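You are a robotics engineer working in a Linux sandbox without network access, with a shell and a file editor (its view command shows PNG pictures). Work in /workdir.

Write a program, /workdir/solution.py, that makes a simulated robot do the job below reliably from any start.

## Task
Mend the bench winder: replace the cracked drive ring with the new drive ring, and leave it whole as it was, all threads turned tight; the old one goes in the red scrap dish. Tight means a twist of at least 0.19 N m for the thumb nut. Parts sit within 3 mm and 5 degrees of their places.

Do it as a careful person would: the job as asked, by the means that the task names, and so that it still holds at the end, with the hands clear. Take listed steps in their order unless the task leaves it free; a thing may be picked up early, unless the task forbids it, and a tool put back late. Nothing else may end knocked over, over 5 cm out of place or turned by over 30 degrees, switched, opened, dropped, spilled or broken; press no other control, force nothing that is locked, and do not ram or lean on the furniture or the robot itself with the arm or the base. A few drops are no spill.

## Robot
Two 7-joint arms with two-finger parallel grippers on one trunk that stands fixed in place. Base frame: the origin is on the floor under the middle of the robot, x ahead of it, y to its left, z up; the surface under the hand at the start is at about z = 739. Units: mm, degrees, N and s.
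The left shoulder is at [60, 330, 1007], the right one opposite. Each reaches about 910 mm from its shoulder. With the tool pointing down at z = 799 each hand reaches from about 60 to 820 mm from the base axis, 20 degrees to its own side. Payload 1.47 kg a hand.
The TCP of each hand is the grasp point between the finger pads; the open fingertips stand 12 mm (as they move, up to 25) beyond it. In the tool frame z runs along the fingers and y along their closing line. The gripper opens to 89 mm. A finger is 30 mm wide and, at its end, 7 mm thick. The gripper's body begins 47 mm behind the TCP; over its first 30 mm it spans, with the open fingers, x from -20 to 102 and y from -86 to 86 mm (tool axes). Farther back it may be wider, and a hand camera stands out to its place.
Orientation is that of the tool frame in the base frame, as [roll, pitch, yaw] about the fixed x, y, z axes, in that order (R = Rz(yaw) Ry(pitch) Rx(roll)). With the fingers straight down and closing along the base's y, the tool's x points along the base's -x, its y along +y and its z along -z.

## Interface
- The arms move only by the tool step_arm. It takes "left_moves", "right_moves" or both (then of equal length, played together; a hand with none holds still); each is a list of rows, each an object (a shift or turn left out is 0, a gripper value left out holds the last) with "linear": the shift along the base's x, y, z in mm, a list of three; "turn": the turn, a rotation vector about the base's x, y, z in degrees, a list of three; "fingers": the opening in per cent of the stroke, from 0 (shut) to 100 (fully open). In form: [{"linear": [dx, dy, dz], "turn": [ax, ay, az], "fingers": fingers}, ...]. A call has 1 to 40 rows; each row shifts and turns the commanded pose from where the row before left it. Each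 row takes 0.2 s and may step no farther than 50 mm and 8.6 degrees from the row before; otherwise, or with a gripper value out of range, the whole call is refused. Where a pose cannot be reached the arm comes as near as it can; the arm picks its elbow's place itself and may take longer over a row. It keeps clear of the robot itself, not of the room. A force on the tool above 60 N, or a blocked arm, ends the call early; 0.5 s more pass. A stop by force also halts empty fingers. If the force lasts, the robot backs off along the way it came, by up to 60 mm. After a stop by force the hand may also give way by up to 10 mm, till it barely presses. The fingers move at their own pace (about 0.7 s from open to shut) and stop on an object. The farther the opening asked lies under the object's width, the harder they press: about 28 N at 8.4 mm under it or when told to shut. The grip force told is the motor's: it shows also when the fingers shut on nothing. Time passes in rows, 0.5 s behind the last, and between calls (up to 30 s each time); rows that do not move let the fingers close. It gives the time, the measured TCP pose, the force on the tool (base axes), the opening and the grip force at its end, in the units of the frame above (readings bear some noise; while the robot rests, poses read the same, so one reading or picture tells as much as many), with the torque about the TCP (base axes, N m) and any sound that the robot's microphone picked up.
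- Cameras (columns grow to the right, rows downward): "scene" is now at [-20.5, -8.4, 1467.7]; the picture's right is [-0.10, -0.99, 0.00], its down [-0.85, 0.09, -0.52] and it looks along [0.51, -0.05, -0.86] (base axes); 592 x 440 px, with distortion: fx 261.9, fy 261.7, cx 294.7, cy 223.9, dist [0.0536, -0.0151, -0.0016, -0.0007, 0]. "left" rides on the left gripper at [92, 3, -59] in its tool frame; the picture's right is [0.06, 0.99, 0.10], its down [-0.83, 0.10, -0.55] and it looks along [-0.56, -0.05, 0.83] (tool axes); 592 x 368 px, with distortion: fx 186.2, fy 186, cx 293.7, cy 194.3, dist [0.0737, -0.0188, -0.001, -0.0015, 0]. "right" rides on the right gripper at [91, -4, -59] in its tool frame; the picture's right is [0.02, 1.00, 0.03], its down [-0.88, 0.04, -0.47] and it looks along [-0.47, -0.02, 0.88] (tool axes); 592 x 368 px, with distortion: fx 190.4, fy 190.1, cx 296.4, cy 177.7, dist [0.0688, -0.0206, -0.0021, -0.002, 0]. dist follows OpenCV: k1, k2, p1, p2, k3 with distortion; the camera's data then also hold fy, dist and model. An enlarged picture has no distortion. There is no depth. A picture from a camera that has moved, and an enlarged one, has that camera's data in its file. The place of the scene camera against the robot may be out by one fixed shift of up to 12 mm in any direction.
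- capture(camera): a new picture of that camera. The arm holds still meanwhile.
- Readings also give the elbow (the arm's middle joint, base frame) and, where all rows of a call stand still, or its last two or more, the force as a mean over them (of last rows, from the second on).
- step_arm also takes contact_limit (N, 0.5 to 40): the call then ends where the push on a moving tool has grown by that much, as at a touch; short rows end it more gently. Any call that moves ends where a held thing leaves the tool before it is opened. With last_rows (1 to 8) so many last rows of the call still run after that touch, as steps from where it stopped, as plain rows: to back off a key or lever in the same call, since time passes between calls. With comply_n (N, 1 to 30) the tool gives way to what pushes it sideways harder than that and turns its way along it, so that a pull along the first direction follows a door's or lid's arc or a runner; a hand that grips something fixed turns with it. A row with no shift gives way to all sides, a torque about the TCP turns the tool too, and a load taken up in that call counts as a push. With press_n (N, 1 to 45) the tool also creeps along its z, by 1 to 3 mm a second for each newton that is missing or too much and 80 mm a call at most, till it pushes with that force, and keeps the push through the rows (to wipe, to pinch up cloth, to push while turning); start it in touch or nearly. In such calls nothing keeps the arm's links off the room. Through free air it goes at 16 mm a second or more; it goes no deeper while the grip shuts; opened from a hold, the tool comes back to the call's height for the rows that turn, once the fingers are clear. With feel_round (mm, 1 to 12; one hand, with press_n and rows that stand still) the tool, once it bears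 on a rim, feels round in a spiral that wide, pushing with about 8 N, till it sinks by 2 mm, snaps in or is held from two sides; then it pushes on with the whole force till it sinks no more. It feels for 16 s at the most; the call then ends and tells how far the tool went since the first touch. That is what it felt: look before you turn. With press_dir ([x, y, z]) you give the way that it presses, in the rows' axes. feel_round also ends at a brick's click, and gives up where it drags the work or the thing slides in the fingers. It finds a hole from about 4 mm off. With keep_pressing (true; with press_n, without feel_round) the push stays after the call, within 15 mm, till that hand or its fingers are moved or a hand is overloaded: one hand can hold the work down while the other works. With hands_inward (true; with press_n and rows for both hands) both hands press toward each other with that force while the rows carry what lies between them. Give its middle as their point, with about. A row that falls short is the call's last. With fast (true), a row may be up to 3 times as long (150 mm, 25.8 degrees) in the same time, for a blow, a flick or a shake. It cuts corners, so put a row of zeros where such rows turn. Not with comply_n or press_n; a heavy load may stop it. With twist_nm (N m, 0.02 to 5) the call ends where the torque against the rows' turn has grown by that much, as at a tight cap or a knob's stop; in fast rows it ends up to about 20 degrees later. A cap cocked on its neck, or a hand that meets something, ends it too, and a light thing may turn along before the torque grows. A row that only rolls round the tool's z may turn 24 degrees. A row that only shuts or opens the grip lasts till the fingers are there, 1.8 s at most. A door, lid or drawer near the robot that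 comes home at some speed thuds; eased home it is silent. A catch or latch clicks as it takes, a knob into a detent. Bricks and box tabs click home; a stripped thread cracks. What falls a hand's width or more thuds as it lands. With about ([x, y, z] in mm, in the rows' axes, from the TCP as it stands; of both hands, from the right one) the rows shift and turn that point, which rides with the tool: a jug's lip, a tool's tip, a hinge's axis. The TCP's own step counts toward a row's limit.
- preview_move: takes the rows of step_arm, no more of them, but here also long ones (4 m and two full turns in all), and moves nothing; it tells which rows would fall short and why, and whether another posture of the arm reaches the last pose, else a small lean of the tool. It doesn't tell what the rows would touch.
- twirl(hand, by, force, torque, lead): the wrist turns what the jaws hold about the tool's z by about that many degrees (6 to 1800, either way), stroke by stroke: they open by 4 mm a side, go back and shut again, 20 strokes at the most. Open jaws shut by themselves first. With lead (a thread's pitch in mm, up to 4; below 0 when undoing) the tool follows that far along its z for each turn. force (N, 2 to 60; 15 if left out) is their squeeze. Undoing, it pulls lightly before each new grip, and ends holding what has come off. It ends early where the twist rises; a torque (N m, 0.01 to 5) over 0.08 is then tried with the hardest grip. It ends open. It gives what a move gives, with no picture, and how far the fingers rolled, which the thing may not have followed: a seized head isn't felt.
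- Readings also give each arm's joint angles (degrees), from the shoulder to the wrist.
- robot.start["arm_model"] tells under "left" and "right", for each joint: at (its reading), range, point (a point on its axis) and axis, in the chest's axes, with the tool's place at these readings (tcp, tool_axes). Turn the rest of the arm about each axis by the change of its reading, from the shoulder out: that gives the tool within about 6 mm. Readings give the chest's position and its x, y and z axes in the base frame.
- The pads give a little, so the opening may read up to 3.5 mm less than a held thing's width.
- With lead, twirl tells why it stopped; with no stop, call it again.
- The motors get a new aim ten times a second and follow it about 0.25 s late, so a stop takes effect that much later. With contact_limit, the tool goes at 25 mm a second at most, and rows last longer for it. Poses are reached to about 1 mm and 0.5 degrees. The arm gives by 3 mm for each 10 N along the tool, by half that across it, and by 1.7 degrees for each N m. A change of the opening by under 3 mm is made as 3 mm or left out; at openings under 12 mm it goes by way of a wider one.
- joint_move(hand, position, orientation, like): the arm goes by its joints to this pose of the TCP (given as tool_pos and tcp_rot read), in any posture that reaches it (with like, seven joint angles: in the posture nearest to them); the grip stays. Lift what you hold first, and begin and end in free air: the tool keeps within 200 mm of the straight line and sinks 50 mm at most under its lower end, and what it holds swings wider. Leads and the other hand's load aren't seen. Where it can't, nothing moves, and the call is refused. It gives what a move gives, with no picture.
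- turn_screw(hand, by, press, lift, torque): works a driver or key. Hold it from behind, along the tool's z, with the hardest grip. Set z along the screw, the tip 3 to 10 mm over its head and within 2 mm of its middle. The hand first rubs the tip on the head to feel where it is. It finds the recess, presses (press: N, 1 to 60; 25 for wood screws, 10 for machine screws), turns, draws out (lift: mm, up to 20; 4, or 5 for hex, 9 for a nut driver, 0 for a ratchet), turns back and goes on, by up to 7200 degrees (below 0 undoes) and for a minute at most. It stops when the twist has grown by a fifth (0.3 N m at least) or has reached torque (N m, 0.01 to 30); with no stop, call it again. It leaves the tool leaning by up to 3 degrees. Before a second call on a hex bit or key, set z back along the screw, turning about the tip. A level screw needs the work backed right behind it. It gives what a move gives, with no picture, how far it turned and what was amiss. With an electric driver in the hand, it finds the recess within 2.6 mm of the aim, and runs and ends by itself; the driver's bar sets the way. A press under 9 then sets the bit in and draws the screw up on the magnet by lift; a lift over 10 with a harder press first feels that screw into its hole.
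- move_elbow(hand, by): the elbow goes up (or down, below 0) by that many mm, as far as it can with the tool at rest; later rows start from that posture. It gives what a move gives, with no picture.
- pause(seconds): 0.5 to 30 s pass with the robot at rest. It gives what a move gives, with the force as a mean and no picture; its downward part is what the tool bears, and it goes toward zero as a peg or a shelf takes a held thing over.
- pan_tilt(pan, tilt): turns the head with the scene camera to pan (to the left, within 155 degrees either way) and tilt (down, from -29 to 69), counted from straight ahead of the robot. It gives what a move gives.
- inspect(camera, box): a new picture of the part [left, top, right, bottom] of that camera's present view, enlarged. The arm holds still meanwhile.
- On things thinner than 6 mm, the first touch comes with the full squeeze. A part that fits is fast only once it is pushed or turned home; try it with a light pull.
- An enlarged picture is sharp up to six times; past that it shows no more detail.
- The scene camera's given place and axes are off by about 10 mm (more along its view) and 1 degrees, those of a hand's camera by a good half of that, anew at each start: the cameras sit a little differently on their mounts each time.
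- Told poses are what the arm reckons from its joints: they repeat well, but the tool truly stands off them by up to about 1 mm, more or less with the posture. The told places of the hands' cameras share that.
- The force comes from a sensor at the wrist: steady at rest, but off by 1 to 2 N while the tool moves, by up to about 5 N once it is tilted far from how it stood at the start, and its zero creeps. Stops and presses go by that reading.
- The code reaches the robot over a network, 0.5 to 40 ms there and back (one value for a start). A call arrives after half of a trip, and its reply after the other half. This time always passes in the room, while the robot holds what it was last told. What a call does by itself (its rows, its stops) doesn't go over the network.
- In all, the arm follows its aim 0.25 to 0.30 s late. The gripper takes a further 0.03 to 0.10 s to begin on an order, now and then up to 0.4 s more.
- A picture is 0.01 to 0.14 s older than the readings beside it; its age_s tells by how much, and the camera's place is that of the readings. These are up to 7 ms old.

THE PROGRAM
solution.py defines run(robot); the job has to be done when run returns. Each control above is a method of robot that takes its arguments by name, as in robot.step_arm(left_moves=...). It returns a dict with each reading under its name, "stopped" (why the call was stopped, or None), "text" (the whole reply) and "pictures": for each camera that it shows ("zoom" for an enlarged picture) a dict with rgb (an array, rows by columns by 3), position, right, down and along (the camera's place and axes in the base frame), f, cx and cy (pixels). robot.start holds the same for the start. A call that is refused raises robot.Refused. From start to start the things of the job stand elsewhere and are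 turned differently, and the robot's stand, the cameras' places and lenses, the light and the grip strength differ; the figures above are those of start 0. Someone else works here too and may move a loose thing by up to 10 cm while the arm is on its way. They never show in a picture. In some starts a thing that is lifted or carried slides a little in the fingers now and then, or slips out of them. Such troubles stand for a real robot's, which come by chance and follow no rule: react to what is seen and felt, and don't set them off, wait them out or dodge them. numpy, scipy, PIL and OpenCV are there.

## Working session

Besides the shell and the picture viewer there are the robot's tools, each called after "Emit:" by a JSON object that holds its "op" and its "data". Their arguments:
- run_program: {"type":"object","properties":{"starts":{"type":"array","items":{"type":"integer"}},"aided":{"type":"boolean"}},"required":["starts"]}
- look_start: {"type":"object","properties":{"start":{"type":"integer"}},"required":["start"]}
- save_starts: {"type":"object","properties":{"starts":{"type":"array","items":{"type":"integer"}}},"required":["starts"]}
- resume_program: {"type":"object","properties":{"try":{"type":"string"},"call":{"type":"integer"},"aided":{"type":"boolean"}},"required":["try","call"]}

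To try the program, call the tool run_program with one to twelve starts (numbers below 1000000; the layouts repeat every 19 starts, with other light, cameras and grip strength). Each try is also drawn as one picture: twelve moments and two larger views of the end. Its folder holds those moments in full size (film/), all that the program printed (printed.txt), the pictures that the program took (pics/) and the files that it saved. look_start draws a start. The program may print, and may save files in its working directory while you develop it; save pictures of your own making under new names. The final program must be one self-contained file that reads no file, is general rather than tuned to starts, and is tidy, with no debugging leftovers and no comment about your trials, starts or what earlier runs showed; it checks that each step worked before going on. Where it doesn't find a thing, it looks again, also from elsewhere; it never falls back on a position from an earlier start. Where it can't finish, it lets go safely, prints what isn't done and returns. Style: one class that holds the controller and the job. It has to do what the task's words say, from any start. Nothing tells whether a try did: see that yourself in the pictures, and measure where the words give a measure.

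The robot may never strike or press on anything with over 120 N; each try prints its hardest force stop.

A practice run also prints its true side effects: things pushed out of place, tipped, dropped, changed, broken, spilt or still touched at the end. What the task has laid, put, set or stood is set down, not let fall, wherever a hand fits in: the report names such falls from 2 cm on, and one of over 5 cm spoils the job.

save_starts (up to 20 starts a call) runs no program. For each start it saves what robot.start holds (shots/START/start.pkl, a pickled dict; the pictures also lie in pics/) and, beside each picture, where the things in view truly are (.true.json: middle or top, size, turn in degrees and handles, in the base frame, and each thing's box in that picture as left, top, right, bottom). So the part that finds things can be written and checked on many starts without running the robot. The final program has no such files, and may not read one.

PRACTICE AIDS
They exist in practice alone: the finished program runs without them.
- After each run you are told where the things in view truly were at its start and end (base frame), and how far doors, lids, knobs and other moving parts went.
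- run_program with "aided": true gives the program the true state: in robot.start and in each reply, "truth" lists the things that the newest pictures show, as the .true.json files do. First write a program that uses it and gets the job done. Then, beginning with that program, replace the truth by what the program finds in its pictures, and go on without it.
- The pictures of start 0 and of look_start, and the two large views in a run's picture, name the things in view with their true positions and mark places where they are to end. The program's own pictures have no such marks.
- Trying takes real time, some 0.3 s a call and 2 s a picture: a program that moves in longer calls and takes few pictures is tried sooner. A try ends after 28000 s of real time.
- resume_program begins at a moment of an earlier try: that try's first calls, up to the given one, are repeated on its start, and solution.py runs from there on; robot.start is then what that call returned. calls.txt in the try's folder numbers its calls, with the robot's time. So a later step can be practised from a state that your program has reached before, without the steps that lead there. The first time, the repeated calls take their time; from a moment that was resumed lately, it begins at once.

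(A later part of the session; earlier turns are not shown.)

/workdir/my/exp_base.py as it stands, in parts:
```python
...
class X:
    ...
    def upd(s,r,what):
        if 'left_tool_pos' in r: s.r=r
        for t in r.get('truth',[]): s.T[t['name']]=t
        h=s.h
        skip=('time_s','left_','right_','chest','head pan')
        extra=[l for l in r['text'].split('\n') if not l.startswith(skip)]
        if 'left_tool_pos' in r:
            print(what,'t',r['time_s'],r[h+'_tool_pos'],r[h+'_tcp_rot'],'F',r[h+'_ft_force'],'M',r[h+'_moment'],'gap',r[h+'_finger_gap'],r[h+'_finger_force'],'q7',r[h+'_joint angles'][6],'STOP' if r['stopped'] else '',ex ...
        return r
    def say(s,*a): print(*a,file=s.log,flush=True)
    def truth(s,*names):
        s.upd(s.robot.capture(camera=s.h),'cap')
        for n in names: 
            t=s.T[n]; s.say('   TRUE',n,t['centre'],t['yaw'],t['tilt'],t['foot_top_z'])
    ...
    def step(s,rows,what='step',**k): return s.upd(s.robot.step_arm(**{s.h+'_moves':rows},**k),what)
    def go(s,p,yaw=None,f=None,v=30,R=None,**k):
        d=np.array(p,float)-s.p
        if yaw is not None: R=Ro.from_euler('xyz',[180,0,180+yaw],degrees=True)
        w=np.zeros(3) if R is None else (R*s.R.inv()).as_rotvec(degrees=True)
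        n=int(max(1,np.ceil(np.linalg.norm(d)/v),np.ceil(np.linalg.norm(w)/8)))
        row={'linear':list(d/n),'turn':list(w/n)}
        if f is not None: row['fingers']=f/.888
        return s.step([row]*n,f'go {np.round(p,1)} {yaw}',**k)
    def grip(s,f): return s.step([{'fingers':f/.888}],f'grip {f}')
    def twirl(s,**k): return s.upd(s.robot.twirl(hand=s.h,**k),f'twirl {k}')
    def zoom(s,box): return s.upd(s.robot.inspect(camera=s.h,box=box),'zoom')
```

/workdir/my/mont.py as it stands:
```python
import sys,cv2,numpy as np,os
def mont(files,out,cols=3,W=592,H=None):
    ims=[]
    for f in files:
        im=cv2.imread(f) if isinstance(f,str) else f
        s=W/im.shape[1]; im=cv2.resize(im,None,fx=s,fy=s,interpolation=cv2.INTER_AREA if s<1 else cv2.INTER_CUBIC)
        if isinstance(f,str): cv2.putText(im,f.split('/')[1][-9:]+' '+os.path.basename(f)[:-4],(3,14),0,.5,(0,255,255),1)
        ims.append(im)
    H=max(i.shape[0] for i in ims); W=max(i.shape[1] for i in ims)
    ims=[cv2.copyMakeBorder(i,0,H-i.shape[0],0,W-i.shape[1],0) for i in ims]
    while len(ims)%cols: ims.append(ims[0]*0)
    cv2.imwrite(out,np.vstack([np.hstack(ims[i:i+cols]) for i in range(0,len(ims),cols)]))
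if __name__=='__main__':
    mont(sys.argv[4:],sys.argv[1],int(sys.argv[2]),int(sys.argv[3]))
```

```bash
cd /workdir; cat runs/005*/log.txt; ls runs/005*/pics/*.png
```

```text
start t 0.0 [379.3, 264.6, 1120.2] [-180.0, 0.0, 179.9] F [0.0, -0.1, 0.2] M [0.02, 0.0, 0.0] gap 88.8 0.1 q7 -143.7  []
go [356.  86. 889.] 30 t 2.6 [356.1, 85.7, 888.6] [-180.0, 0.0, -149.9] F [0.1, 0.2, 0.0] M [-0.04, 0.01, 0.01] gap 88.8 0.1 q7 -104.0  ["left joints allow a turn about the tool's z of: [110.0, -280.0]"]
go [356.  86. 771.] 30 t 4.0 [356.4, 86.6, 771.3] [-179.9, -0.1, -150.0] F [0.2, 0.2, 0.1] M [-0.04, 0.02, 0.02] gap 88.8 0.1 q7 -117.6  ["left joints allow a turn about the tool's z of: [60.0, -330.0]"]
grip 88 t 4.7 [356.3, 86.6, 771.0] [-179.9, 0.0, -150.0] F [0.1, 0.2, 0.0] M [-0.03, 0.02, 0.01] gap 88.8 0.0 q7 -117.6  ["left joints allow a turn about the tool's z of: [60.0, -330.0]"]
go [356.  86. 744.] 30 t 7.8 [356.6, 85.8, 751.3] [-179.9, 0.0, -150.0] F [0.2, 0.0, 0.8] M [0.03, 0.02, 0.01] gap 88.8 0.1 q7 -123.0 STOP ["left joints allow a turn about the tool's z of: [60.0, -330.0]", "stopped in row 13 (left hand): the force on the tool changed by as much as was asked; the commanded pose now lies on the row's line, as far along as the tool got"]
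pause t 8.8 [356.5, 85.8, 751.3] [-179.9, 0.0, -150.0] F [0.1, 0.1, 0.5] M [0.01, 0.01, 0.0] gap 88.8 0.0 q7 -123.1  []
go [356.  86. 771.] 30 t 9.6 [355.6, 87.0, 771.3] [179.7, 0.2, -150.0] F [-0.1, 0.0, 0.0] M [0.0, -0.02, 0.01] gap 88.8 0.0 q7 -117.8  ["left joints allow a turn about the tool's z of: [60.0, -330.0]"]
grip 70 t 10.5 [355.7, 86.9, 771.4] [179.7, 0.1, -150.0] F [0.1, -0.1, 0.0] M [0.02, 0.01, 0.0] gap 70.0 0.1 q7 -117.9  ["left joints allow a turn about the tool's z of: [60.0, -330.0]"]
go [356.  86. 744.] 30 t 12.8 [356.0, 85.8, 757.8] [179.8, 0.1, -150.0] F [0.2, 0.2, 0.8] M [-0.01, 0.01, 0.01] gap 70.0 0.3 q7 -120.6 STOP ["left joints allow a turn about the tool's z of: [60.0, -330.0]", "stopped in row 9 (left hand): the force on the tool changed by as much as was asked; the commanded pose now lies on the row's line, as far along as the tool got"]
pause t 13.8 [355.9, 85.7, 757.8] [179.8, 0.1, -150.0] F [0.2, 0.2, 0.7] M [-0.02, 0.0, 0.01] gap 70.0 0.0 q7 -120.6  []
go [356.  86. 771.] 30 t 14.5 [355.4, 86.2, 771.2] [-179.8, 0.0, -150.0] F [0.1, 0.1, 0.1] M [-0.02, 0.01, -0.01] gap 70.0 0.0 q7 -118.3  ["left joints allow a turn about the tool's z of: [60.0, -330.0]"]
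grip 56 t 15.5 [355.5, 86.1, 771.3] [-179.8, -0.1, -150.0] F [0.2, 0.1, 0.0] M [-0.01, 0.03, 0.0] gap 56.0 0.1 q7 -118.3  ["left joints allow a turn about the tool's z of: [60.0, -330.0]"]
go [356.  86. 744.] 30 t 17.5 [356.1, 85.8, 761.0] [-179.8, 0.0, -150.0] F [0.1, -0.1, 0.7] M [0.02, -0.03, -0.01] gap 56.0 0.1 q7 -120.5 STOP ["left joints allow a turn about the tool's z of: [60.0, -330.0]", "stopped in row 7 (left hand): the force on the tool changed by as much as was asked; the commanded pose now lies on the row's line, as far along as the tool got"]
pause t 18.5 [356.0, 85.8, 761.0] [-179.8, 0.0, -150.0] F [0.2, -0.1, 0.5] M [0.03, 0.01, 0.0] gap 56.0 0.1 q7 -120.5  []
go [356.  86. 771.] 30 t 19.3 [355.8, 85.4, 771.1] [179.8, 0.2, -150.0] F [-0.1, 0.2, 0.0] M [-0.05, -0.01, 0.0] gap 56.0 0.0 q7 -117.5  ["left joints allow a turn about the tool's z of: [60.0, -330.0]"]
grip 42 t 20.2 [355.7, 86.6, 771.2] [179.8, 0.2, -150.0] F [-0.1, 0.0, 0.1] M [0.0, -0.02, 0.0] gap 42.0 0.0 q7 -117.6  ["left joints allow a turn about the tool's z of: [60.0, -330.0]"]
go [356.  86. 744.] 30 t 22.1 [356.6, 86.2, 763.3] [179.8, 0.1, -150.0] F [0.1, 0.0, 0.1] M [0.0, 0.01, 0.01] gap 42.0 0.0 q7 -119.4 STOP ["left joints allow a turn about the tool's z of: [60.0, -330.0]", "stopped in row 7 (left hand): the force on the tool changed by as much as was asked; the commanded pose now lies on the row's line, as far along as the tool got"]
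pause t 23.1 [355.6, 86.0, 763.0] [179.8, 0.2, -150.0] F [0.0, -0.2, 0.1] M [0.03, 0.02, 0.0] gap 42.0 0.0 q7 -119.1  []
go [356.  86. 771.] 30 t 23.8 [356.5, 86.3, 771.3] [-179.9, -0.5, -150.1] F [0.0, -0.1, 0.0] M [0.01, 0.0, 0.0] gap 42.0 0.1 q7 -119.0  ["left joints allow a turn about the tool's z of: [60.0, -330.0]"]
grip 27 t 24.8 [356.5, 86.4, 770.9] [-179.9, -0.5, -150.1] F [0.2, -0.2, 0.0] M [0.03, 0.02, 0.0] gap 26.8 0.1 q7 -119.1  ["left joints allow a turn about the tool's z of: [60.0, -330.0]"]
go [356.  86. 744.] 30 t 26.5 [356.4, 86.1, 764.2] [-179.9, -0.5, -150.1] F [0.1, -0.2, 0.5] M [0.01, 0.01, 0.0] gap 26.8 0.0 q7 -120.4 STOP ["left joints allow a turn about the tool's z of: [60.0, -330.0]", "stopped in row 6 (left hand): the force on the tool changed by as much as was asked; the commanded pose now lies on the row's line, as far along as the tool got"]
pause t 27.5 [356.3, 86.2, 764.2] [-179.9, -0.5, -150.1] F [0.1, 0.0, 0.3] M [-0.01, -0.01, 0.0] gap 26.8 0.1 q7 -120.4  []
go [356.  86. 771.] 30 t 28.2 [356.1, 86.3, 771.1] [179.8, 0.4, -150.1] F [0.1, 0.0, -0.2] M [0.0, 0.02, 0.01] gap 26.8 0.2 q7 -117.0  ["left joints allow a turn about the tool's z of: [60.0, -330.0]"]
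grip 0 t 29.4 [356.1, 86.3, 771.2] [179.8, 0.4, -150.1] F [0.1, -0.2, -0.2] M [0.02, 0.02, 0.01] gap 0.0 23.0 q7 -117.0  ["left joints allow a turn about the tool's z of: [60.0, -330.0]"]
go [356.  86. 744.] 30 t 31.1 [356.1, 85.4, 763.4] [179.8, 0.4, -150.1] F [0.2, -0.2, 0.3] M [0.01, 0.02, 0.01] gap 0.0 22.8 q7 -118.5 STOP ["left joints allow a turn about the tool's z of: [60.0, -330.0]", "stopped in row 6 (left hand): the force on the tool changed by as much as was asked; the commanded pose now lies on the row's line, as far along as the tool got"]
pause t 32.1 [356.0, 85.6, 763.4] [179.8, 0.4, -150.0] F [0.1, -0.1, 0.2] M [0.01, 0.01, 0.01] gap 0.0 23.0 q7 -118.5  []
go [356.  86. 889.] 30 t 33.7 [355.8, 86.7, 889.3] [-179.5, -0.1, -150.0] F [0.1, -0.1, 0.0] M [0.0, 0.0, 0.0] gap 0.0 22.8 q7 -104.1  ["left joints allow a turn about the tool's z of: [110.0, -280.0]"]
go [466.  86. 886.] 30 t 35.0 [466.5, 85.2, 885.5] [179.8, -0.1, -150.0] F [0.3, -0.2, -0.1] M [0.03, 0.02, 0.01] gap 0.0 22.7 q7 -123.7  ["left joints allow a turn about the tool's z of: [50.0, -330.0]"]
go [466.  86. 858.] 30 t 35.8 [465.3, 87.3, 857.9] [179.7, 0.0, -150.0] F [0.0, -0.2, -0.5] M [0.05, 0.01, 0.0] gap 0.0 23.1 q7 -125.4  ["left joints allow a turn about the tool's z of: [50.0, -340.0]"]
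go [466.  86. 858.] 30 t 36.6 [466.4, 84.7, 858.3] [-179.6, -0.3, -150.1] F [0.0, -0.3, -0.1] M [0.04, 0.0, 0.01] gap 0.0 22.4 q7 -126.8  ["left joints allow a turn about the tool's z of: [50.0, -340.0]"]
go [466.  86. 858.] 30 t 37.3 [465.4, 86.0, 858.2] [179.9, 0.0, -150.0] F [0.2, -0.2, -0.1] M [0.02, 0.03, 0.0] gap 0.0 23.0 q7 -126.2  ["left joints allow a turn about the tool's z of: [50.0, -330.0]"]
go [466.  86. 841.] 30 t 39.8 [465.7, 85.9, 850.2] [179.9, 0.0, -150.0] F [0.1, -0.1, 0.4] M [0.01, 0.01, 0.01] gap 0.0 22.5 q7 -126.8 STOP ["left joints allow a turn about the tool's z of: [50.0, -340.0]", "stopped in row 10 (left hand): the force on the tool changed by as much as was asked; the commanded pose now lies on the row's line, as far along as the tool got"]
go [466.   86.  860.2] 30 t 40.5 [465.9, 86.5, 859.6] [179.9, 0.4, -149.5] F [0.1, -0.3, -0.2] M [0.04, 0.0, 0.0] gap 0.0 22.8 q7 -125.0  ["left joints allow a turn about the tool's z of: [50.0, -330.0]"]
grip 44 t 41.7 [466.1, 86.5, 859.8] [180.0, 0.4, -149.5] F [0.1, -0.4, -0.1] M [0.06, 0.01, 0.0] gap 43.6 0.1 q7 -125.1  ["left joints allow a turn about the tool's z of: [50.0, -330.0]"]
go [466.   86.  840.2] 30 t 42.5 [466.2, 86.2, 840.4] [179.7, -0.1, -150.0] F [0.2, -0.1, 0.3] M [0.01, 0.01, 0.01] gap 43.6 0.1 q7 -127.6  ["left joints allow a turn about the tool's z of: [50.0, -340.0]"]
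go [466.   86.  840.2] 30 t 43.2 [465.7, 85.9, 840.3] [-179.8, -0.3, -150.5] F [0.1, -0.1, 0.1] M [0.02, 0.03, 0.01] gap 43.6 0.1 q7 -128.5  ["left joints allow a turn about the tool's z of: [50.0, -340.0]"]
   TRUE thumb nut [466.0, 86.0, 820.0] -88.0 0 [814.0, 826.0]
grip 20 t 44.8 [465.3, 86.4, 840.5] [-179.8, 0.1, -150.1] F [-1.0, 2.2, 0.4] M [0.14, 0.1, 0.16] gap 27.6 16.8 q7 -127.6  ["left joints allow a turn about the tool's z of: [50.0, -340.0]"]
pause t 45.8 [465.3, 86.4, 840.5] [-179.8, 0.2, -150.2] F [-1.7, 3.1, 1.4] M [0.02, 0.0, 0.15] gap 27.6 17.2 q7 -127.6  []
twirl {'by': -360, 'lead': -1.25, 'force': 20} t 77.7 [465.0, 86.0, 841.8] [179.8, 0.2, 29.2] F [0.1, -0.2, 0.2] M [0.04, 0.01, 0.0] gap 41.6 0.0 q7 48.3  ['fingers rolled: -360.0', 'strokes: 4']
   TRUE thumb nut [466.0, 86.0, 821.0] -88.0 0 [815.0, 827.0]
   TRUE clamp collar [466.0, 86.0, 808.0] -88.0 0 [802.0, 814.0]
twirl {'by': -360, 'lead': -1.25, 'force': 20} t 113.5 [465.5, 86.2, 843.1] [179.4, 0.2, 24.4] F [0.0, -0.6, 0.1] M [0.09, -0.01, 0.0] gap 41.6 0.0 q7 49.1  ['fingers rolled: -360.0', 'strokes: 4']
   TRUE thumb nut [466.0, 86.0, 822.0] -94.0 0 [816.0, 829.0]
   TRUE clamp collar [466.0, 86.0, 808.0] -88.0 0 [802.0, 814.0]
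twirl {'by': -360, 'lead': -1.25, 'force': 20} t 150.6 [465.4, 86.3, 844.3] [179.3, 0.0, 24.3] F [0.1, -0.2, 0.1] M [0.03, 0.0, -0.01] gap 41.6 0.1 q7 47.2  ['fingers rolled: -360.0', 'strokes: 4']
   TRUE thumb nut [466.0, 86.0, 824.0] -96.0 0 [817.0, 830.0]
   TRUE clamp collar [466.0, 86.0, 808.0] -88.0 0 [802.0, 814.0]
twirl {'by': -360, 'lead': -1.25, 'force': 20} t 186.9 [465.4, 86.3, 846.1] [179.4, -0.1, 24.8] F [0.1, -0.2, -0.1] M [0.04, 0.01, 0.0] gap 41.6 0.0 q7 47.9  ['fingers rolled: -360.0', 'strokes: 4']
   TRUE thumb nut [466.0, 86.0, 825.0] -96.0 0 [819.0, 831.0]
   TRUE clamp collar [466.0, 86.0, 808.0] -88.0 0 [802.0, 814.0]
runs/005_start19/pics/000_left.png
runs/005_start19/pics/000_right.png
runs/005_start19/pics/000_scene.png
runs/005_start19/pics/043_left.png
runs/005_start19/pics/044_zoom.png
runs/005_start19/pics/047_zoom.png
runs/005_start19/pics/050_left.png
runs/005_start19/pics/053_left.png
runs/005_start19/pics/056_left.png
runs/005_start19/pics/059_left.png
```

```bash
cd /workdir; sed -i "s/skip=('time_s','left_','right_','chest','head pan')/skip=('time_s','left_','right_','chest','head pan','left joints allow')/; s/extra=\[l for/extra=[l[:150] for/" my/exp_base.py; cat my/exp_base.py - > solution.py <<'E'
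def run(robot):
    x=X(robot)
    c=np.array([466,86,826.]); tz=739
    for i in range(4):
        r=x.twirl(by=-720,lead=-1.25,force=20)
        x.say({k:v for k,v in r.items() if k not in('text','truth','pictures') and not k.startswith(('left_','right_','chest'))})
        x.truth('thumb nut')
        if r['left_finger_force']>3: break
    x.zoom([200,170,400,320])
    x.step([{'linear':[0,0,2]}]*12,contact_limit=8)
    x.truth('thumb nut')
    yaw=(x.r['left_tcp_rot'][2]-180)%360
    n=int(np.ceil(abs(yaw-30)/20))
    x.step([{'turn':[0,0,(30-yaw)/n]}]*n)
    x.zoom([200,170,400,320])
    x.go(c+[0,0,70],30)
    x.zoom([200,130,400,280])
    x.go(c+[-110,0,70],30)
    x.go([c[0]-110,c[1],tz+40],30)
    x.go([c[0]-110,c[1],tz+20],30,v=2,contact_limit=3)
    x.grip(45)
    x.go(c+[-110,0,70],30)
    x.truth('thumb nut')
    x.go(c+[0,0,70],30)
    x.go(c+[0,0,25],30)
    x.zoom([200,170,400,320])
    x.go([c[0],c[1],802.3+25.2+2],30,v=10)
    x.grip(20)
    x.step([{'linear':[0,0,2]}]*16,contact_limit=25)
    x.truth('clamp collar')
    x.zoom([200,170,400,320])
    x.go(c+[0,0,70],30)
    x.go(c+[-110,-70,70],30)
    x.go([c[0]-110,c[1]-70,tz+40],30)
    x.go([c[0]-110,c[1]-70,tz+20],30,v=2,contact_limit=3)
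    x.grip(45)
    x.go(c+[-110,-70,70],30)
    x.truth('clamp collar')
    x.go(c+[0,0,70],0,f=60)
    x.go(c+[0,0,25],0)
    x.zoom([200,150,400,300])
    x.go([c[0],c[1],789+24],0,v=10)
    x.grip(36)
    for i in range(4): x.step([{'linear':[0,0,2]}]*6,contact_limit=40)
    x.truth('cracked drive ring')
    x.zoom([200,150,400,300])
    x.go(c+[0,0,70],0)
    x.zoom([200,130,400,280])
    x.go([430,-136,896],0)
    x.go([430,-136,790],0)
    x.go([430,-136,760],0,v=2,contact_limit=3)
    x.grip(56)
    x.go([430,-136,896],0)
    x.truth('cracked drive ring')
    x.go(c+[0,0,70],0,f=60)
    x.go(c+[0,0,25],0)
    x.zoom([200,130,400,280])
    x.go(c+[0,0,70],0,f=60)
E
```

```text
(no output)
```

Emit:
{"op": "resume_program", "data": {"try": "005_start19", "call": 48, "aided": true}}

```text
start 19: the program crashed; ended at 455 s after 52 calls; force stops 0; side effects: bw ring old is still touched; picture: runs/006_start19/film.png
truly, at the start (base frame, mm): new drive ring middle [389.0, 197.0, 746.0], turned 134.0 degrees; clamp collar middle [466.0, 86.0, 808.0], turned -88.0 degrees; thumb nut middle [466.0, 86.0, 820.0], turned -88.0 degrees; cracked drive ring middle [466.0, 86.0, 795.0], turned -88.0 degrees; red scrap dish top [430.0, -136.0, 743.0], turned -105.0 degrees; scrap dish middle [430.0, -136.0, 754.0], turned -105.0 degrees; bust section middle [440.0, -330.0, 757.0], turned -127.0 degrees; waist section middle [551.0, -349.0, 760.0], turned -151.0 degrees; shoulder section middle [605.0, -438.0, 766.0], turned -109.0 degrees; leaflet middle [714.0, 138.0, 867.0], turned -80.0 degrees; hip section middle [414.0, -496.0, 763.0], turned -35.0 degrees
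truly, at the end (base frame, mm): new drive ring middle [389.0, 197.0, 746.0], turned 134.0 degrees; clamp collar middle [356.0, 15.0, 745.0], turned -88.0 degrees; thumb nut middle [356.0, 16.0, 757.0], turned -98.0 degrees; cracked drive ring middle [450.0, -14.0, 879.0], turned -89.0 degrees; red scrap dish top [430.0, -136.0, 743.0], turned -105.0 degrees; scrap dish middle [430.0, -136.0, 754.0], turned -105.0 degrees; leaflet middle [714.0, 138.0, 867.0], turned -80.0 degrees; bust section middle [440.0, -330.0, 757.0], turned -127.0 degrees; waist section middle [551.0, -349.0, 760.0], turned -151.0 degrees; shoulder section middle [605.0, -438.0, 766.0], turned -109.0 degrees; hip section middle [414.0, -496.0, 763.0], turned -35.0 degrees
Traceback (most recent call last):
  File "solution.py", line 86, in run
    x.go([430,-136,760],0,v=2,contact_limit=3)
    ~~~~^^^^^^^^^^^^^^^^^^^^^^^^^^^^^^^^^^^^^^
  File "solution.py", line 32, in go
    return s.step([row]*n,f'go {np.round(p,1)} {yaw}',**k)
           ~~~~~~^^^^^^^^^^^^^^^^^^^^^^^^^^^^^^^^^^^^^^^^^
  File "solution.py", line 24, in step
    def step(s,rows,what='step',**k): return s.upd(s.robot.step_arm(**{s.h+'_moves':rows},**k),what)
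                                                   ~~~~~~~~~~~~~~~~^^^^^^^^^^^^^^^^^^^^^^^^^^^
Refused: the rows must be a list of 1 to 40 entries
```

```bash
cd /workdir; cat runs/006*/log.txt; ls runs/006*/pics/*.png; python3 my/mont.py my/a.png 3 592 runs/006*/pics/*zoom.png
```

```text
start t 187.0 [465.6, 86.4, 846.2] [179.4, -0.1, 24.8] F [0.1, -0.2, 0.0] M [0.03, 0.01, 0.0] gap 41.6 0.2 q7 47.9  ['taken']
twirl {'by': -720, 'lead': -1.25, 'force': 20} t 251.8 [465.0, 86.3, 849.6] [179.2, -0.5, 25.2] F [0.2, -0.3, 0.3] M [0.05, 0.02, 0.01] gap 41.6 0.0 q7 48.7  ['fingers rolled: -720.0', 'strokes: 6']
{'stopped': None, 'time_s': 251.8, 'head pan, tilt': [8.5, 57.9], 'fingers rolled': -720.0, 'strokes': 6}
   TRUE thumb nut [466.0, 86.0, 828.0] -97.0 0 [821.0, 834.0]
twirl {'by': -720, 'lead': -1.25, 'force': 20} t 321.4 [465.4, 86.4, 852.1] [179.4, -0.7, 30.9] F [0.1, -0.4, 0.3] M [0.07, 0.01, 0.0] gap 41.6 0.0 q7 61.4  ['fingers rolled: -720.0', 'strokes: 7']
{'stopped': None, 'time_s': 321.4, 'head pan, tilt': [8.5, 57.9], 'fingers rolled': -720.0, 'strokes': 7}
   TRUE thumb nut [466.0, 86.0, 828.0] -94.0 0 [821.0, 834.0]
twirl {'by': -720, 'lead': -1.25, 'force': 20} t 364.4 [465.5, 86.0, 852.6] [179.9, -0.8, -25.8] F [0.0, 0.0, 0.3] M [0.01, -0.02, 0.01] gap 41.6 0.1 q7 5.8 STOP ['fingers rolled: -103.0', 'strokes: 6', 'stopped: it turns too hard, or the strokes slip, at about 0.51 N m']
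{'stopped': 'it turns too hard, or the strokes slip, at about 0.51 N m', 'time_s': 364.4, 'head pan, tilt': [8.5, 57.9], 'fingers rolled': -103.0, 'strokes': 6}
   TRUE thumb nut [466.0, 86.0, 828.0] -98.0 0 [821.0, 834.0]
twirl {'by': -720, 'lead': -1.25, 'force': 20} t 408.5 [465.2, 86.2, 853.4] [180.0, -1.3, -24.9] F [0.0, -0.2, 0.5] M [0.04, -0.01, 0.01] gap 41.6 0.0 q7 7.5 STOP ['fingers rolled: -154.0', 'strokes: 6', 'stopped: it turns too hard, or the strokes slip, at about 0.48 N m']
{'stopped': 'it turns too hard, or the strokes slip, at about 0.48 N m', 'time_s': 408.5, 'head pan, tilt': [8.5, 57.9], 'fingers rolled': -154.0, 'strokes': 6}
   TRUE thumb nut [466.0, 86.0, 828.0] -98.0 0 [821.0, 834.0]
step t 411.5 [465.2, 86.4, 877.7] [180.0, -1.4, -24.9] F [-0.1, -0.2, 0.3] M [0.04, -0.02, 0.01] gap 41.6 0.2 q7 7.1  []
   TRUE thumb nut [466.0, 86.0, 828.0] -98.0 0 [821.0, 834.0]
step t 413.5 [465.8, 86.0, 877.6] [-179.8, -1.4, -150.3] F [-0.1, -0.2, 0.4] M [0.04, -0.02, 0.0] gap 41.6 0.0 q7 -119.0  []
go [466.  86. 896.] 30 t 414.2 [464.8, 86.1, 895.6] [179.8, 0.1, -149.7] F [0.0, -0.3, 0.5] M [0.06, -0.02, 0.01] gap 41.6 0.1 q7 -117.0  []
go [356.  86. 896.] 30 t 415.6 [356.4, 85.8, 896.7] [180.0, 0.1, -150.1] F [0.1, -0.3, 0.5] M [0.05, 0.0, 0.01] gap 41.6 0.0 q7 -114.3  []
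go [356.  86. 779.] 30 t 417.0 [356.0, 86.9, 778.3] [179.8, -0.1, -150.1] F [0.1, -0.4, 0.6] M [0.06, 0.0, 0.01] gap 41.6 0.1 q7 -107.6  []
go [356.  86. 759.] 30 t 419.7 [356.5, 85.4, 762.9] [179.9, 0.0, -150.1] F [-0.3, -0.3, 1.5] M [0.06, -0.04, 0.01] gap 41.6 0.1 q7 -105.6 STOP ["stopped in row 10 (left hand): the force on the tool changed by as much as was asked; the commanded pose now lies on the row's line, as far along as t"]
grip 45 t 421.0 [356.5, 85.4, 762.9] [179.9, 0.0, -150.1] F [-0.2, -0.3, 0.6] M [0.06, -0.04, 0.0] gap 45.6 0.2 q7 -105.6  []
go [356.  86. 896.] 30 t 422.5 [355.5, 86.4, 896.3] [-179.5, -0.1, -150.1] F [-0.1, -0.4, 0.7] M [0.05, -0.04, 0.01] gap 45.6 0.1 q7 -115.1  []
   TRUE thumb nut [466.0, 86.0, 828.0] -98.0 0 [821.0, 834.0]
go [466.  86. 896.] 30 t 423.9 [466.5, 85.6, 895.0] [-180.0, 0.0, -149.6] F [-0.2, -0.4, 0.6] M [0.06, -0.06, 0.01] gap 45.6 0.1 q7 -117.1  []
go [466.  86. 851.] 30 t 424.9 [465.8, 86.4, 851.0] [179.9, 0.0, -150.1] F [-0.1, -0.5, 0.5] M [0.07, -0.04, 0.01] gap 45.6 0.0 q7 -116.2  []
go [466.   86.  829.5] 30 t 426.1 [466.3, 85.9, 829.9] [179.9, 0.0, -150.1] F [0.0, -0.4, 0.6] M [0.06, -0.02, 0.01] gap 45.6 0.0 q7 -115.4  []
grip 20 t 427.0 [466.1, 86.3, 830.0] [179.8, -0.1, -150.1] F [-0.9, 0.8, 1.1] M [0.08, -0.03, 0.01] gap 28.8 22.2 q7 -115.4  []
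step t 430.8 [466.0, 85.8, 862.3] [179.9, 0.0, -150.1] F [-0.1, -0.4, -0.7] M [0.06, -0.03, 0.01] gap 28.8 22.4 q7 -116.5  []
   TRUE clamp collar [466.0, 86.0, 840.0] -88.0 0 [835.0, 846.0]
go [466.  86. 896.] 30 t 431.8 [465.7, 86.2, 895.4] [179.9, 0.0, -150.1] F [-0.4, -0.2, -0.5] M [0.05, -0.08, 0.0] gap 28.8 22.5 q7 -117.6  []
go [356.  16. 896.] 30 t 433.3 [356.6, 16.3, 896.3] [-180.0, 0.0, -149.8] F [-0.4, -0.3, -0.9] M [0.05, -0.07, 0.01] gap 28.8 22.7 q7 -104.1  []
go [356.  16. 779.] 30 t 434.7 [355.9, 15.6, 778.7] [-180.0, 0.0, -149.9] F [-0.2, -0.3, -0.6] M [0.04, -0.04, 0.0] gap 28.8 22.5 q7 -96.0  []
go [356.  16. 759.] 30 t 436.9 [356.3, 15.6, 766.7] [-180.0, 0.0, -149.9] F [0.0, -0.6, 0.4] M [0.07, -0.05, 0.02] gap 28.8 22.3 q7 -94.7 STOP ["stopped in row 9 (left hand): the force on the tool changed by as much as was asked; the commanded pose now lies on the row's line, as far along as th"]
grip 45 t 437.9 [356.2, 15.6, 766.6] [-180.0, 0.0, -149.9] F [-0.2, -0.3, 0.5] M [0.06, -0.05, 0.01] gap 44.4 0.1 q7 -94.7  []
go [356.  16. 896.] 30 t 439.5 [355.3, 16.2, 895.8] [-179.8, 0.1, -150.4] F [-0.1, -0.5, 0.2] M [0.08, -0.02, 0.01] gap 44.4 0.0 q7 -104.6  []
   TRUE clamp collar [356.0, 15.0, 745.0] -88.0 0 [739.0, 750.0]
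go [466.  86. 896.] 0 t 441.1 [466.2, 85.9, 896.3] [-179.8, -0.2, -179.8] F [-0.2, -0.5, 0.5] M [0.07, -0.05, 0.01] gap 60.4 0.0 q7 -147.5  []
go [466.  86. 851.] 0 t 442.0 [466.4, 85.8, 851.0] [179.7, -0.1, 179.8] F [-0.1, -0.5, 0.7] M [0.08, -0.04, 0.01] gap 60.4 0.1 q7 -145.7  []
go [466.  86. 813.] 0 t 443.4 [465.1, 86.5, 812.6] [-179.9, 0.4, -179.7] F [-0.1, -0.4, 0.7] M [0.07, -0.04, 0.01] gap 60.4 0.0 q7 -143.6  []
grip 36 t 445.1 [465.1, 86.5, 812.7] [-179.9, 0.4, -179.7] F [0.1, -0.4, 0.7] M [0.05, -0.01, 0.01] gap 43.6 17.2 q7 -143.7  []
step t 446.9 [465.4, 86.7, 824.9] [-179.9, 0.4, -179.7] F [-0.2, -0.5, -0.2] M [0.06, -0.01, 0.01] gap 43.6 17.2 q7 -144.3  []
step t 448.6 [465.8, 86.6, 836.8] [-179.9, 0.4, -179.7] F [-0.1, -0.5, -0.3] M [0.08, -0.03, 0.01] gap 43.6 16.5 q7 -144.8  []
step t 450.4 [465.5, 86.5, 848.9] [-179.9, 0.4, -179.7] F [-0.1, -0.3, -0.3] M [0.06, -0.03, 0.0] gap 43.6 16.9 q7 -145.3  []
step t 452.2 [465.3, 86.4, 861.1] [-179.9, 0.4, -179.7] F [0.1, -0.4, -0.4] M [0.06, -0.02, 0.0] gap 43.6 16.7 q7 -145.8  []
   TRUE cracked drive ring [466.0, 87.0, 844.0] -88.0 0 [837.0, 851.0]
go [466.  86. 896.] 0 t 453.2 [466.3, 86.5, 895.9] [-179.8, -0.1, 179.8] F [0.1, -0.4, -0.3] M [0.07, -0.01, 0.0] gap 43.6 16.2 q7 -147.8  []
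go [ 430 -136  896] 0 t 454.5 [449.9, -14.3, 895.4] [179.8, -0.2, 179.9] F [-0.1, -0.3, -0.2] M [0.05, -0.02, 0.0] gap 43.6 16.5 q7 -133.8  ['left hand out of reach, approached as far as the arm can: row 4 (row 4: the arm would meet the other arm; short by 11.0 mm and 0.0 degrees)']
go [ 430 -136  790] 0 t 455.3 [449.9, -14.0, 895.5] [179.8, -0.2, 179.9] F [-0.2, 0.0, -0.1] M [0.0, -0.04, 0.0] gap 43.6 17.0 q7 -133.8  ['left hand out of reach, approached as far as the arm can: row 1 (row 1: the arm would meet the other arm; short by 27.0 mm and 0.0 degrees)']
runs/006_start19/pics/060_left.png
runs/006_start19/pics/063_left.png
runs/006_start19/pics/066_left.png
runs/006_start19/pics/069_left.png
runs/006_start19/pics/072_left.png
runs/006_start19/pics/073_zoom.png
runs/006_start19/pics/075_left.png
runs/006_start19/pics/077_zoom.png
runs/006_start19/pics/079_zoom.png
runs/006_start19/pics/085_left.png
runs/006_start19/pics/088_zoom.png
runs/006_start19/pics/093_left.png
runs/006_start19/pics/094_zoom.png
runs/006_start19/pics/101_left.png
runs/006_start19/pics/104_zoom.png
runs/006_start19/pics/111_left.png
runs/006_start19/pics/112_zoom.png
runs/006_start19/pics/114_zoom.png
```

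View /workdir/my/a.png

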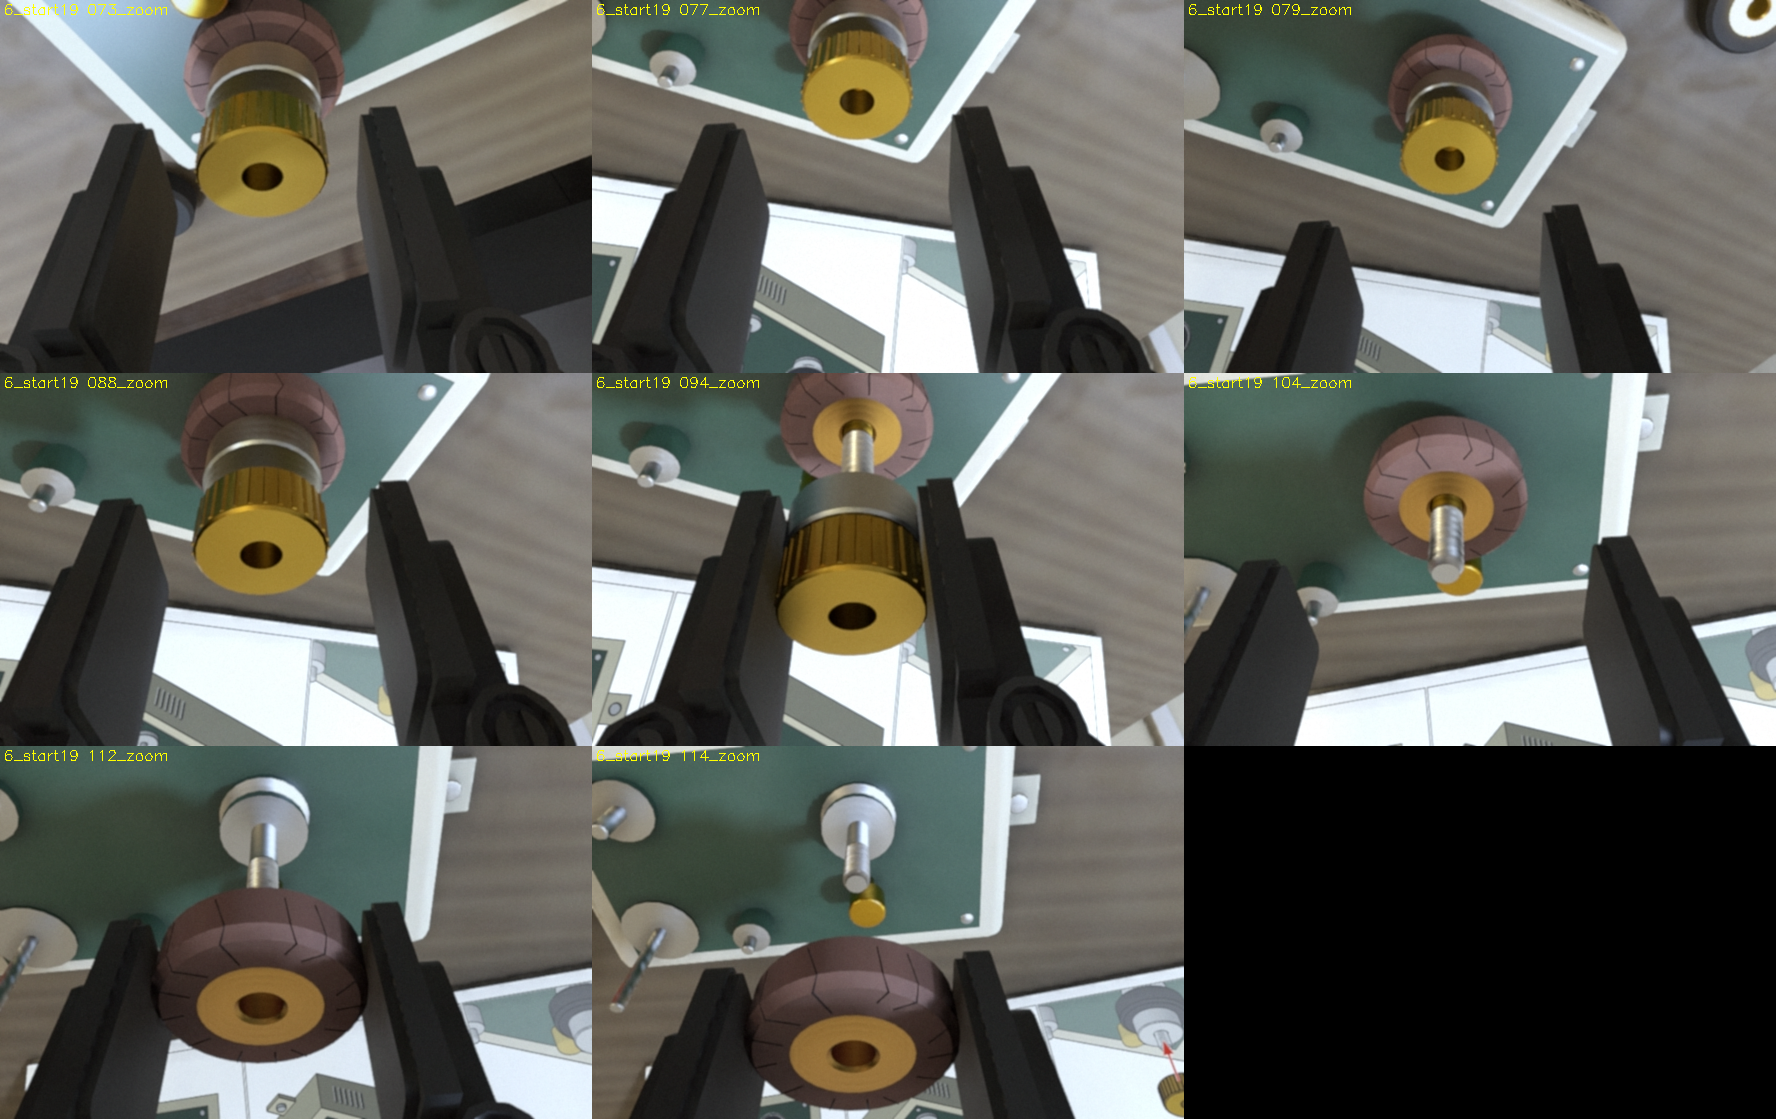

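```bash
cd /workdir; cat > my/exp2.py <<'E'
import numpy as np, pickle
from scipy.spatial.transform import Rotation as Ro
def RR(yaw): return Ro.from_euler('xyz',[180,0,180+yaw],degrees=True)
def tip(g): return np.interp(g,[0,27,42,56,70,89],[24.4,25.1,24.1,22,18.8,12.3])
class X:
    def __init__(s,robot):
        s.robot=robot; s.r=robot.start; s.log=open('log.txt','w'); s.T={}; s.h='left'; s.quiet=False; s.upd(s.r,'start')
        s.a=s.p; s.aR=s.R; s.yaw=(s.r['left_tcp_rot'][2]-180+60)%360-60
    def upd(s,r,what):
        if 'left_tool_pos' in r: s.r=r
        for t in r.get('truth',[]): s.T[t['name']]=t
        h=s.h
        skip=('time_s','left_','right_','chest','head pan','left joints allow','right joints allow','taken')
        extra=[l[:110] for l in r['text'].split('\n') if not l.startswith(skip)]
        if 'left_tool_pos' in r and (what or extra):
            print(what,'t',r['time_s'],*r[h+'_tool_pos'],'|',*r[h+'_tcp_rot'],'F',*r[h+'_ft_force'],'Mz',r[h+'_moment'][2],'gap',r[h+'_finger_gap'],r[h+'_finger_force'],*extra,file=s.log,flush=True)
        return r
    def say(s,*a): print(*a,file=s.log,flush=True)
    def truth(s,*names):
        s.upd(s.robot.capture(camera=s.h),'')
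        for n in names: 
            t=s.T[n]; s.say('   TRUE',n,*t['centre'],'yaw',t['yaw'],'tilt',t['tilt'],t['foot_top_z'],'rel',np.round(s.R.inv().apply(t['centre']-s.p),1))
    @property
    def p(s): return np.array(s.r[s.h+'_tool_pos'])
    @property
    def R(s): return Ro.from_euler('xyz',s.r[s.h+'_tcp_rot'],degrees=True)
    def step(s,rows,what='',**k): return s.upd(s.robot.step_arm(**{s.h+'_moves':rows},**k),what)
    def go(s,p=None,yaw=None,f=None,v=30,w=8,say='',**k):
        p=s.a if p is None else np.array(p,float); yaw=s.yaw if yaw is None else yaw
        d=p-s.a; dy=yaw-s.yaw
        n=int(max(1,np.ceil(np.linalg.norm(d)/v),np.ceil(abs(dy)/w)))
        row={'linear':list(d/n),'turn':[0,0,dy/n]}
        if f is not None: row['fingers']=f/.888
        fix=(RR(s.yaw)*s.aR.inv()).as_rotvec(degrees=True)
        rows=([{'turn':list(fix)}] if np.linalg.norm(fix)>.01 else [])+[row]*n
        r=s.step(rows,say,**k)
        if r['stopped'] or 'press_n' in k:
            if abs(d[0])+abs(d[1])<.01: s.a=np.array([p[0],p[1],s.p[2]])
            else: s.a=s.p
            if abs(dy)>0 and r['stopped']: 
                mid=s.yaw+dy/2; yaw=mid+(s.r['left_tcp_rot'][2]-180-mid+180)%360-180
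        else: s.a=p
        s.yaw=yaw; s.aR=RR(yaw)
        return r
    def z(s,z,**k): return s.go([s.a[0],s.a[1],z],**k)
    def grip(s,f,say=''): return s.step([{'fingers':f/.888}],say)
    def twirl(s,**k): return s.upd(s.robot.twirl(hand=s.h,**k),f'twirl {k}')
    def zoom(s,box): return s.upd(s.robot.inspect(camera=s.h,box=box),'')
    def park(s):
        d=np.array([220,-600,1080])-s.r['right_tool_pos']; n=14
        s.upd(s.robot.step_arm(right_moves=[{'linear':list(d/n),'turn':[0,0,-90/n]}]*n),'')
    def put(s,xy,tz,dia,hi,yaw):
        s.z(hi); s.go([*xy,hi],yaw); s.z(tz+36); s.z(tz+15,v=2,contact_limit=3,say='put'); s.grip(dia+12); s.z(hi)
    def pick(s,name,hi,yaw,dz):
        t=s.T[name]; s.go([*t['centre'][:2],hi],yaw,f=t['size'][0]+16); s.truth(name); t=s.T[name]; dia=t['size'][0]
        s.go([*t['centre'][:2],hi],yaw); s.z(t['foot_top_z'][0]+tip(dia)+dz,v=20); s.grip(dia-9,'pick'); s.z(hi); s.truth(name)
E
cat my/exp2.py - > solution.py <<'E'
def run(robot):
    x=X(robot); x.park()
    T=dict(x.T); n=T['thumb nut']; c=np.array(n['centre'][:2]); top=n['foot_top_z'][1]; dn=n['size'][0]
    tz=T['new drive ring']['foot_top_z'][0]; dr=T['new drive ring']['size'][0]; hi=top+50
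    x.go([*c,hi],20,f=dn+14); z0=n['foot_top_z'][0]+25+2.5
    x.z(z0,v=15)
    for i in range(20):
        x.grip(dn-9)
        x.z(x.a[2]+1.25/2,yaw=200,w=20,say=f'undo{i}')
        if i>=9:
            z=x.a[2]
            r=x.z(z+8,v=1,contact_limit=5,say='pull')
            x.truth('thumb nut')
            if not r['stopped']: break
            x.z(z)
        x.grip(dn+10); x.go(yaw=20,w=23)
    zoff=z
    x.z(hi,v=10); x.go(yaw=20,w=23)
    x.put(c+[-110,10],tz,dn,hi,20); x.truth('thumb nut')
    x.go([*c,hi],20); x.z(T['clamp collar']['foot_top_z'][0]+27,v=15); x.grip(dn-8); x.z(hi,v=5,say='collar')
    x.put(c+[-110,-65],tz,dn,hi,20); x.truth('clamp collar')
    x.go([*c,hi],0,f=dr+14); x.z(T['cracked drive ring']['foot_top_z'][0]+25.5,v=15); x.grip(dr-9); x.z(hi,v=5,say='old')
    x.put(T['red scrap dish']['top'][:2],tz+4,dr,hi,-10); x.truth('cracked drive ring')
    x.pick('new drive ring',hi,20,1.5)
    x.go([*c,hi],0); x.z(top+28); x.z(top-20,v=2,contact_limit=6,say='ring on'); x.grip(dr+12); x.z(hi); x.truth('new drive ring')
    x.pick('clamp collar',hi,20,2)
    x.go([*c,hi],20); x.z(top+28); x.z(top-10,v=2,contact_limit=6,say='collar on'); x.grip(dn+12); x.z(hi); x.truth('clamp collar')
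    x.pick('thumb nut',hi,20,2.5)
    x.go([*c,hi],200); x.z(top+28); x.z(top+10,v=1,contact_limit=4,say='nut on'); x.truth('thumb nut')
    for i in range(20):
        r=x.go(yaw=20,w=12,press_n=3,twist_nm=.12,say=f'do{i}')
        if i<3 or r['stopped']: x.truth('thumb nut')
        if r['stopped']: break
        x.grip(dn+10); x.go(yaw=200,w=23); x.grip(dn-9)
E
```

```text
(no output)
```

Emit:
{"op": "run_program", "data": {"starts": [19], "aided": true}}

```text
start 19: the program ran to its end; ended at 261 s after 170 calls; force stops 0; side effects: bw collar is still touched; bw nut is still touched; picture: runs/007_start19/film.png
truly, at the start (base frame, mm): new drive ring middle [389.0, 197.0, 746.0], turned 134.0 degrees; clamp collar middle [466.0, 86.0, 808.0], turned -88.0 degrees; thumb nut middle [466.0, 86.0, 820.0], turned -88.0 degrees; cracked drive ring middle [466.0, 86.0, 795.0], turned -88.0 degrees; red scrap dish top [430.0, -136.0, 743.0], turned -105.0 degrees; scrap dish middle [430.0, -136.0, 754.0], turned -105.0 degrees; bust section middle [440.0, -330.0, 757.0], turned -127.0 degrees; waist section middle [551.0, -349.0, 760.0], turned -151.0 degrees; shoulder section middle [605.0, -438.0, 766.0], turned -109.0 degrees; leaflet middle [714.0, 138.0, 867.0], turned -80.0 degrees; hip section middle [414.0, -496.0, 763.0], turned -35.0 degrees
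truly, at the end (base frame, mm): new drive ring middle [466.0, 87.0, 796.0], turned 106.0 degrees; clamp collar middle [466.0, 86.0, 808.0], turned -97.0 degrees; thumb nut middle [466.0, 86.0, 822.0], turned -86.0 degrees; cracked drive ring middle [431.0, -136.0, 750.0], turned -98.0 degrees; red scrap dish top [430.0, -137.0, 743.0], turned -105.0 degrees; leaflet middle [714.0, 138.0, 867.0], turned -80.0 degrees; scrap dish middle [430.0, -137.0, 754.0], turned -105.0 degrees; hip section middle [414.0, -496.0, 763.0], turned -35.0 degrees; bust section middle [440.0, -330.0, 757.0], turned -127.0 degrees
```

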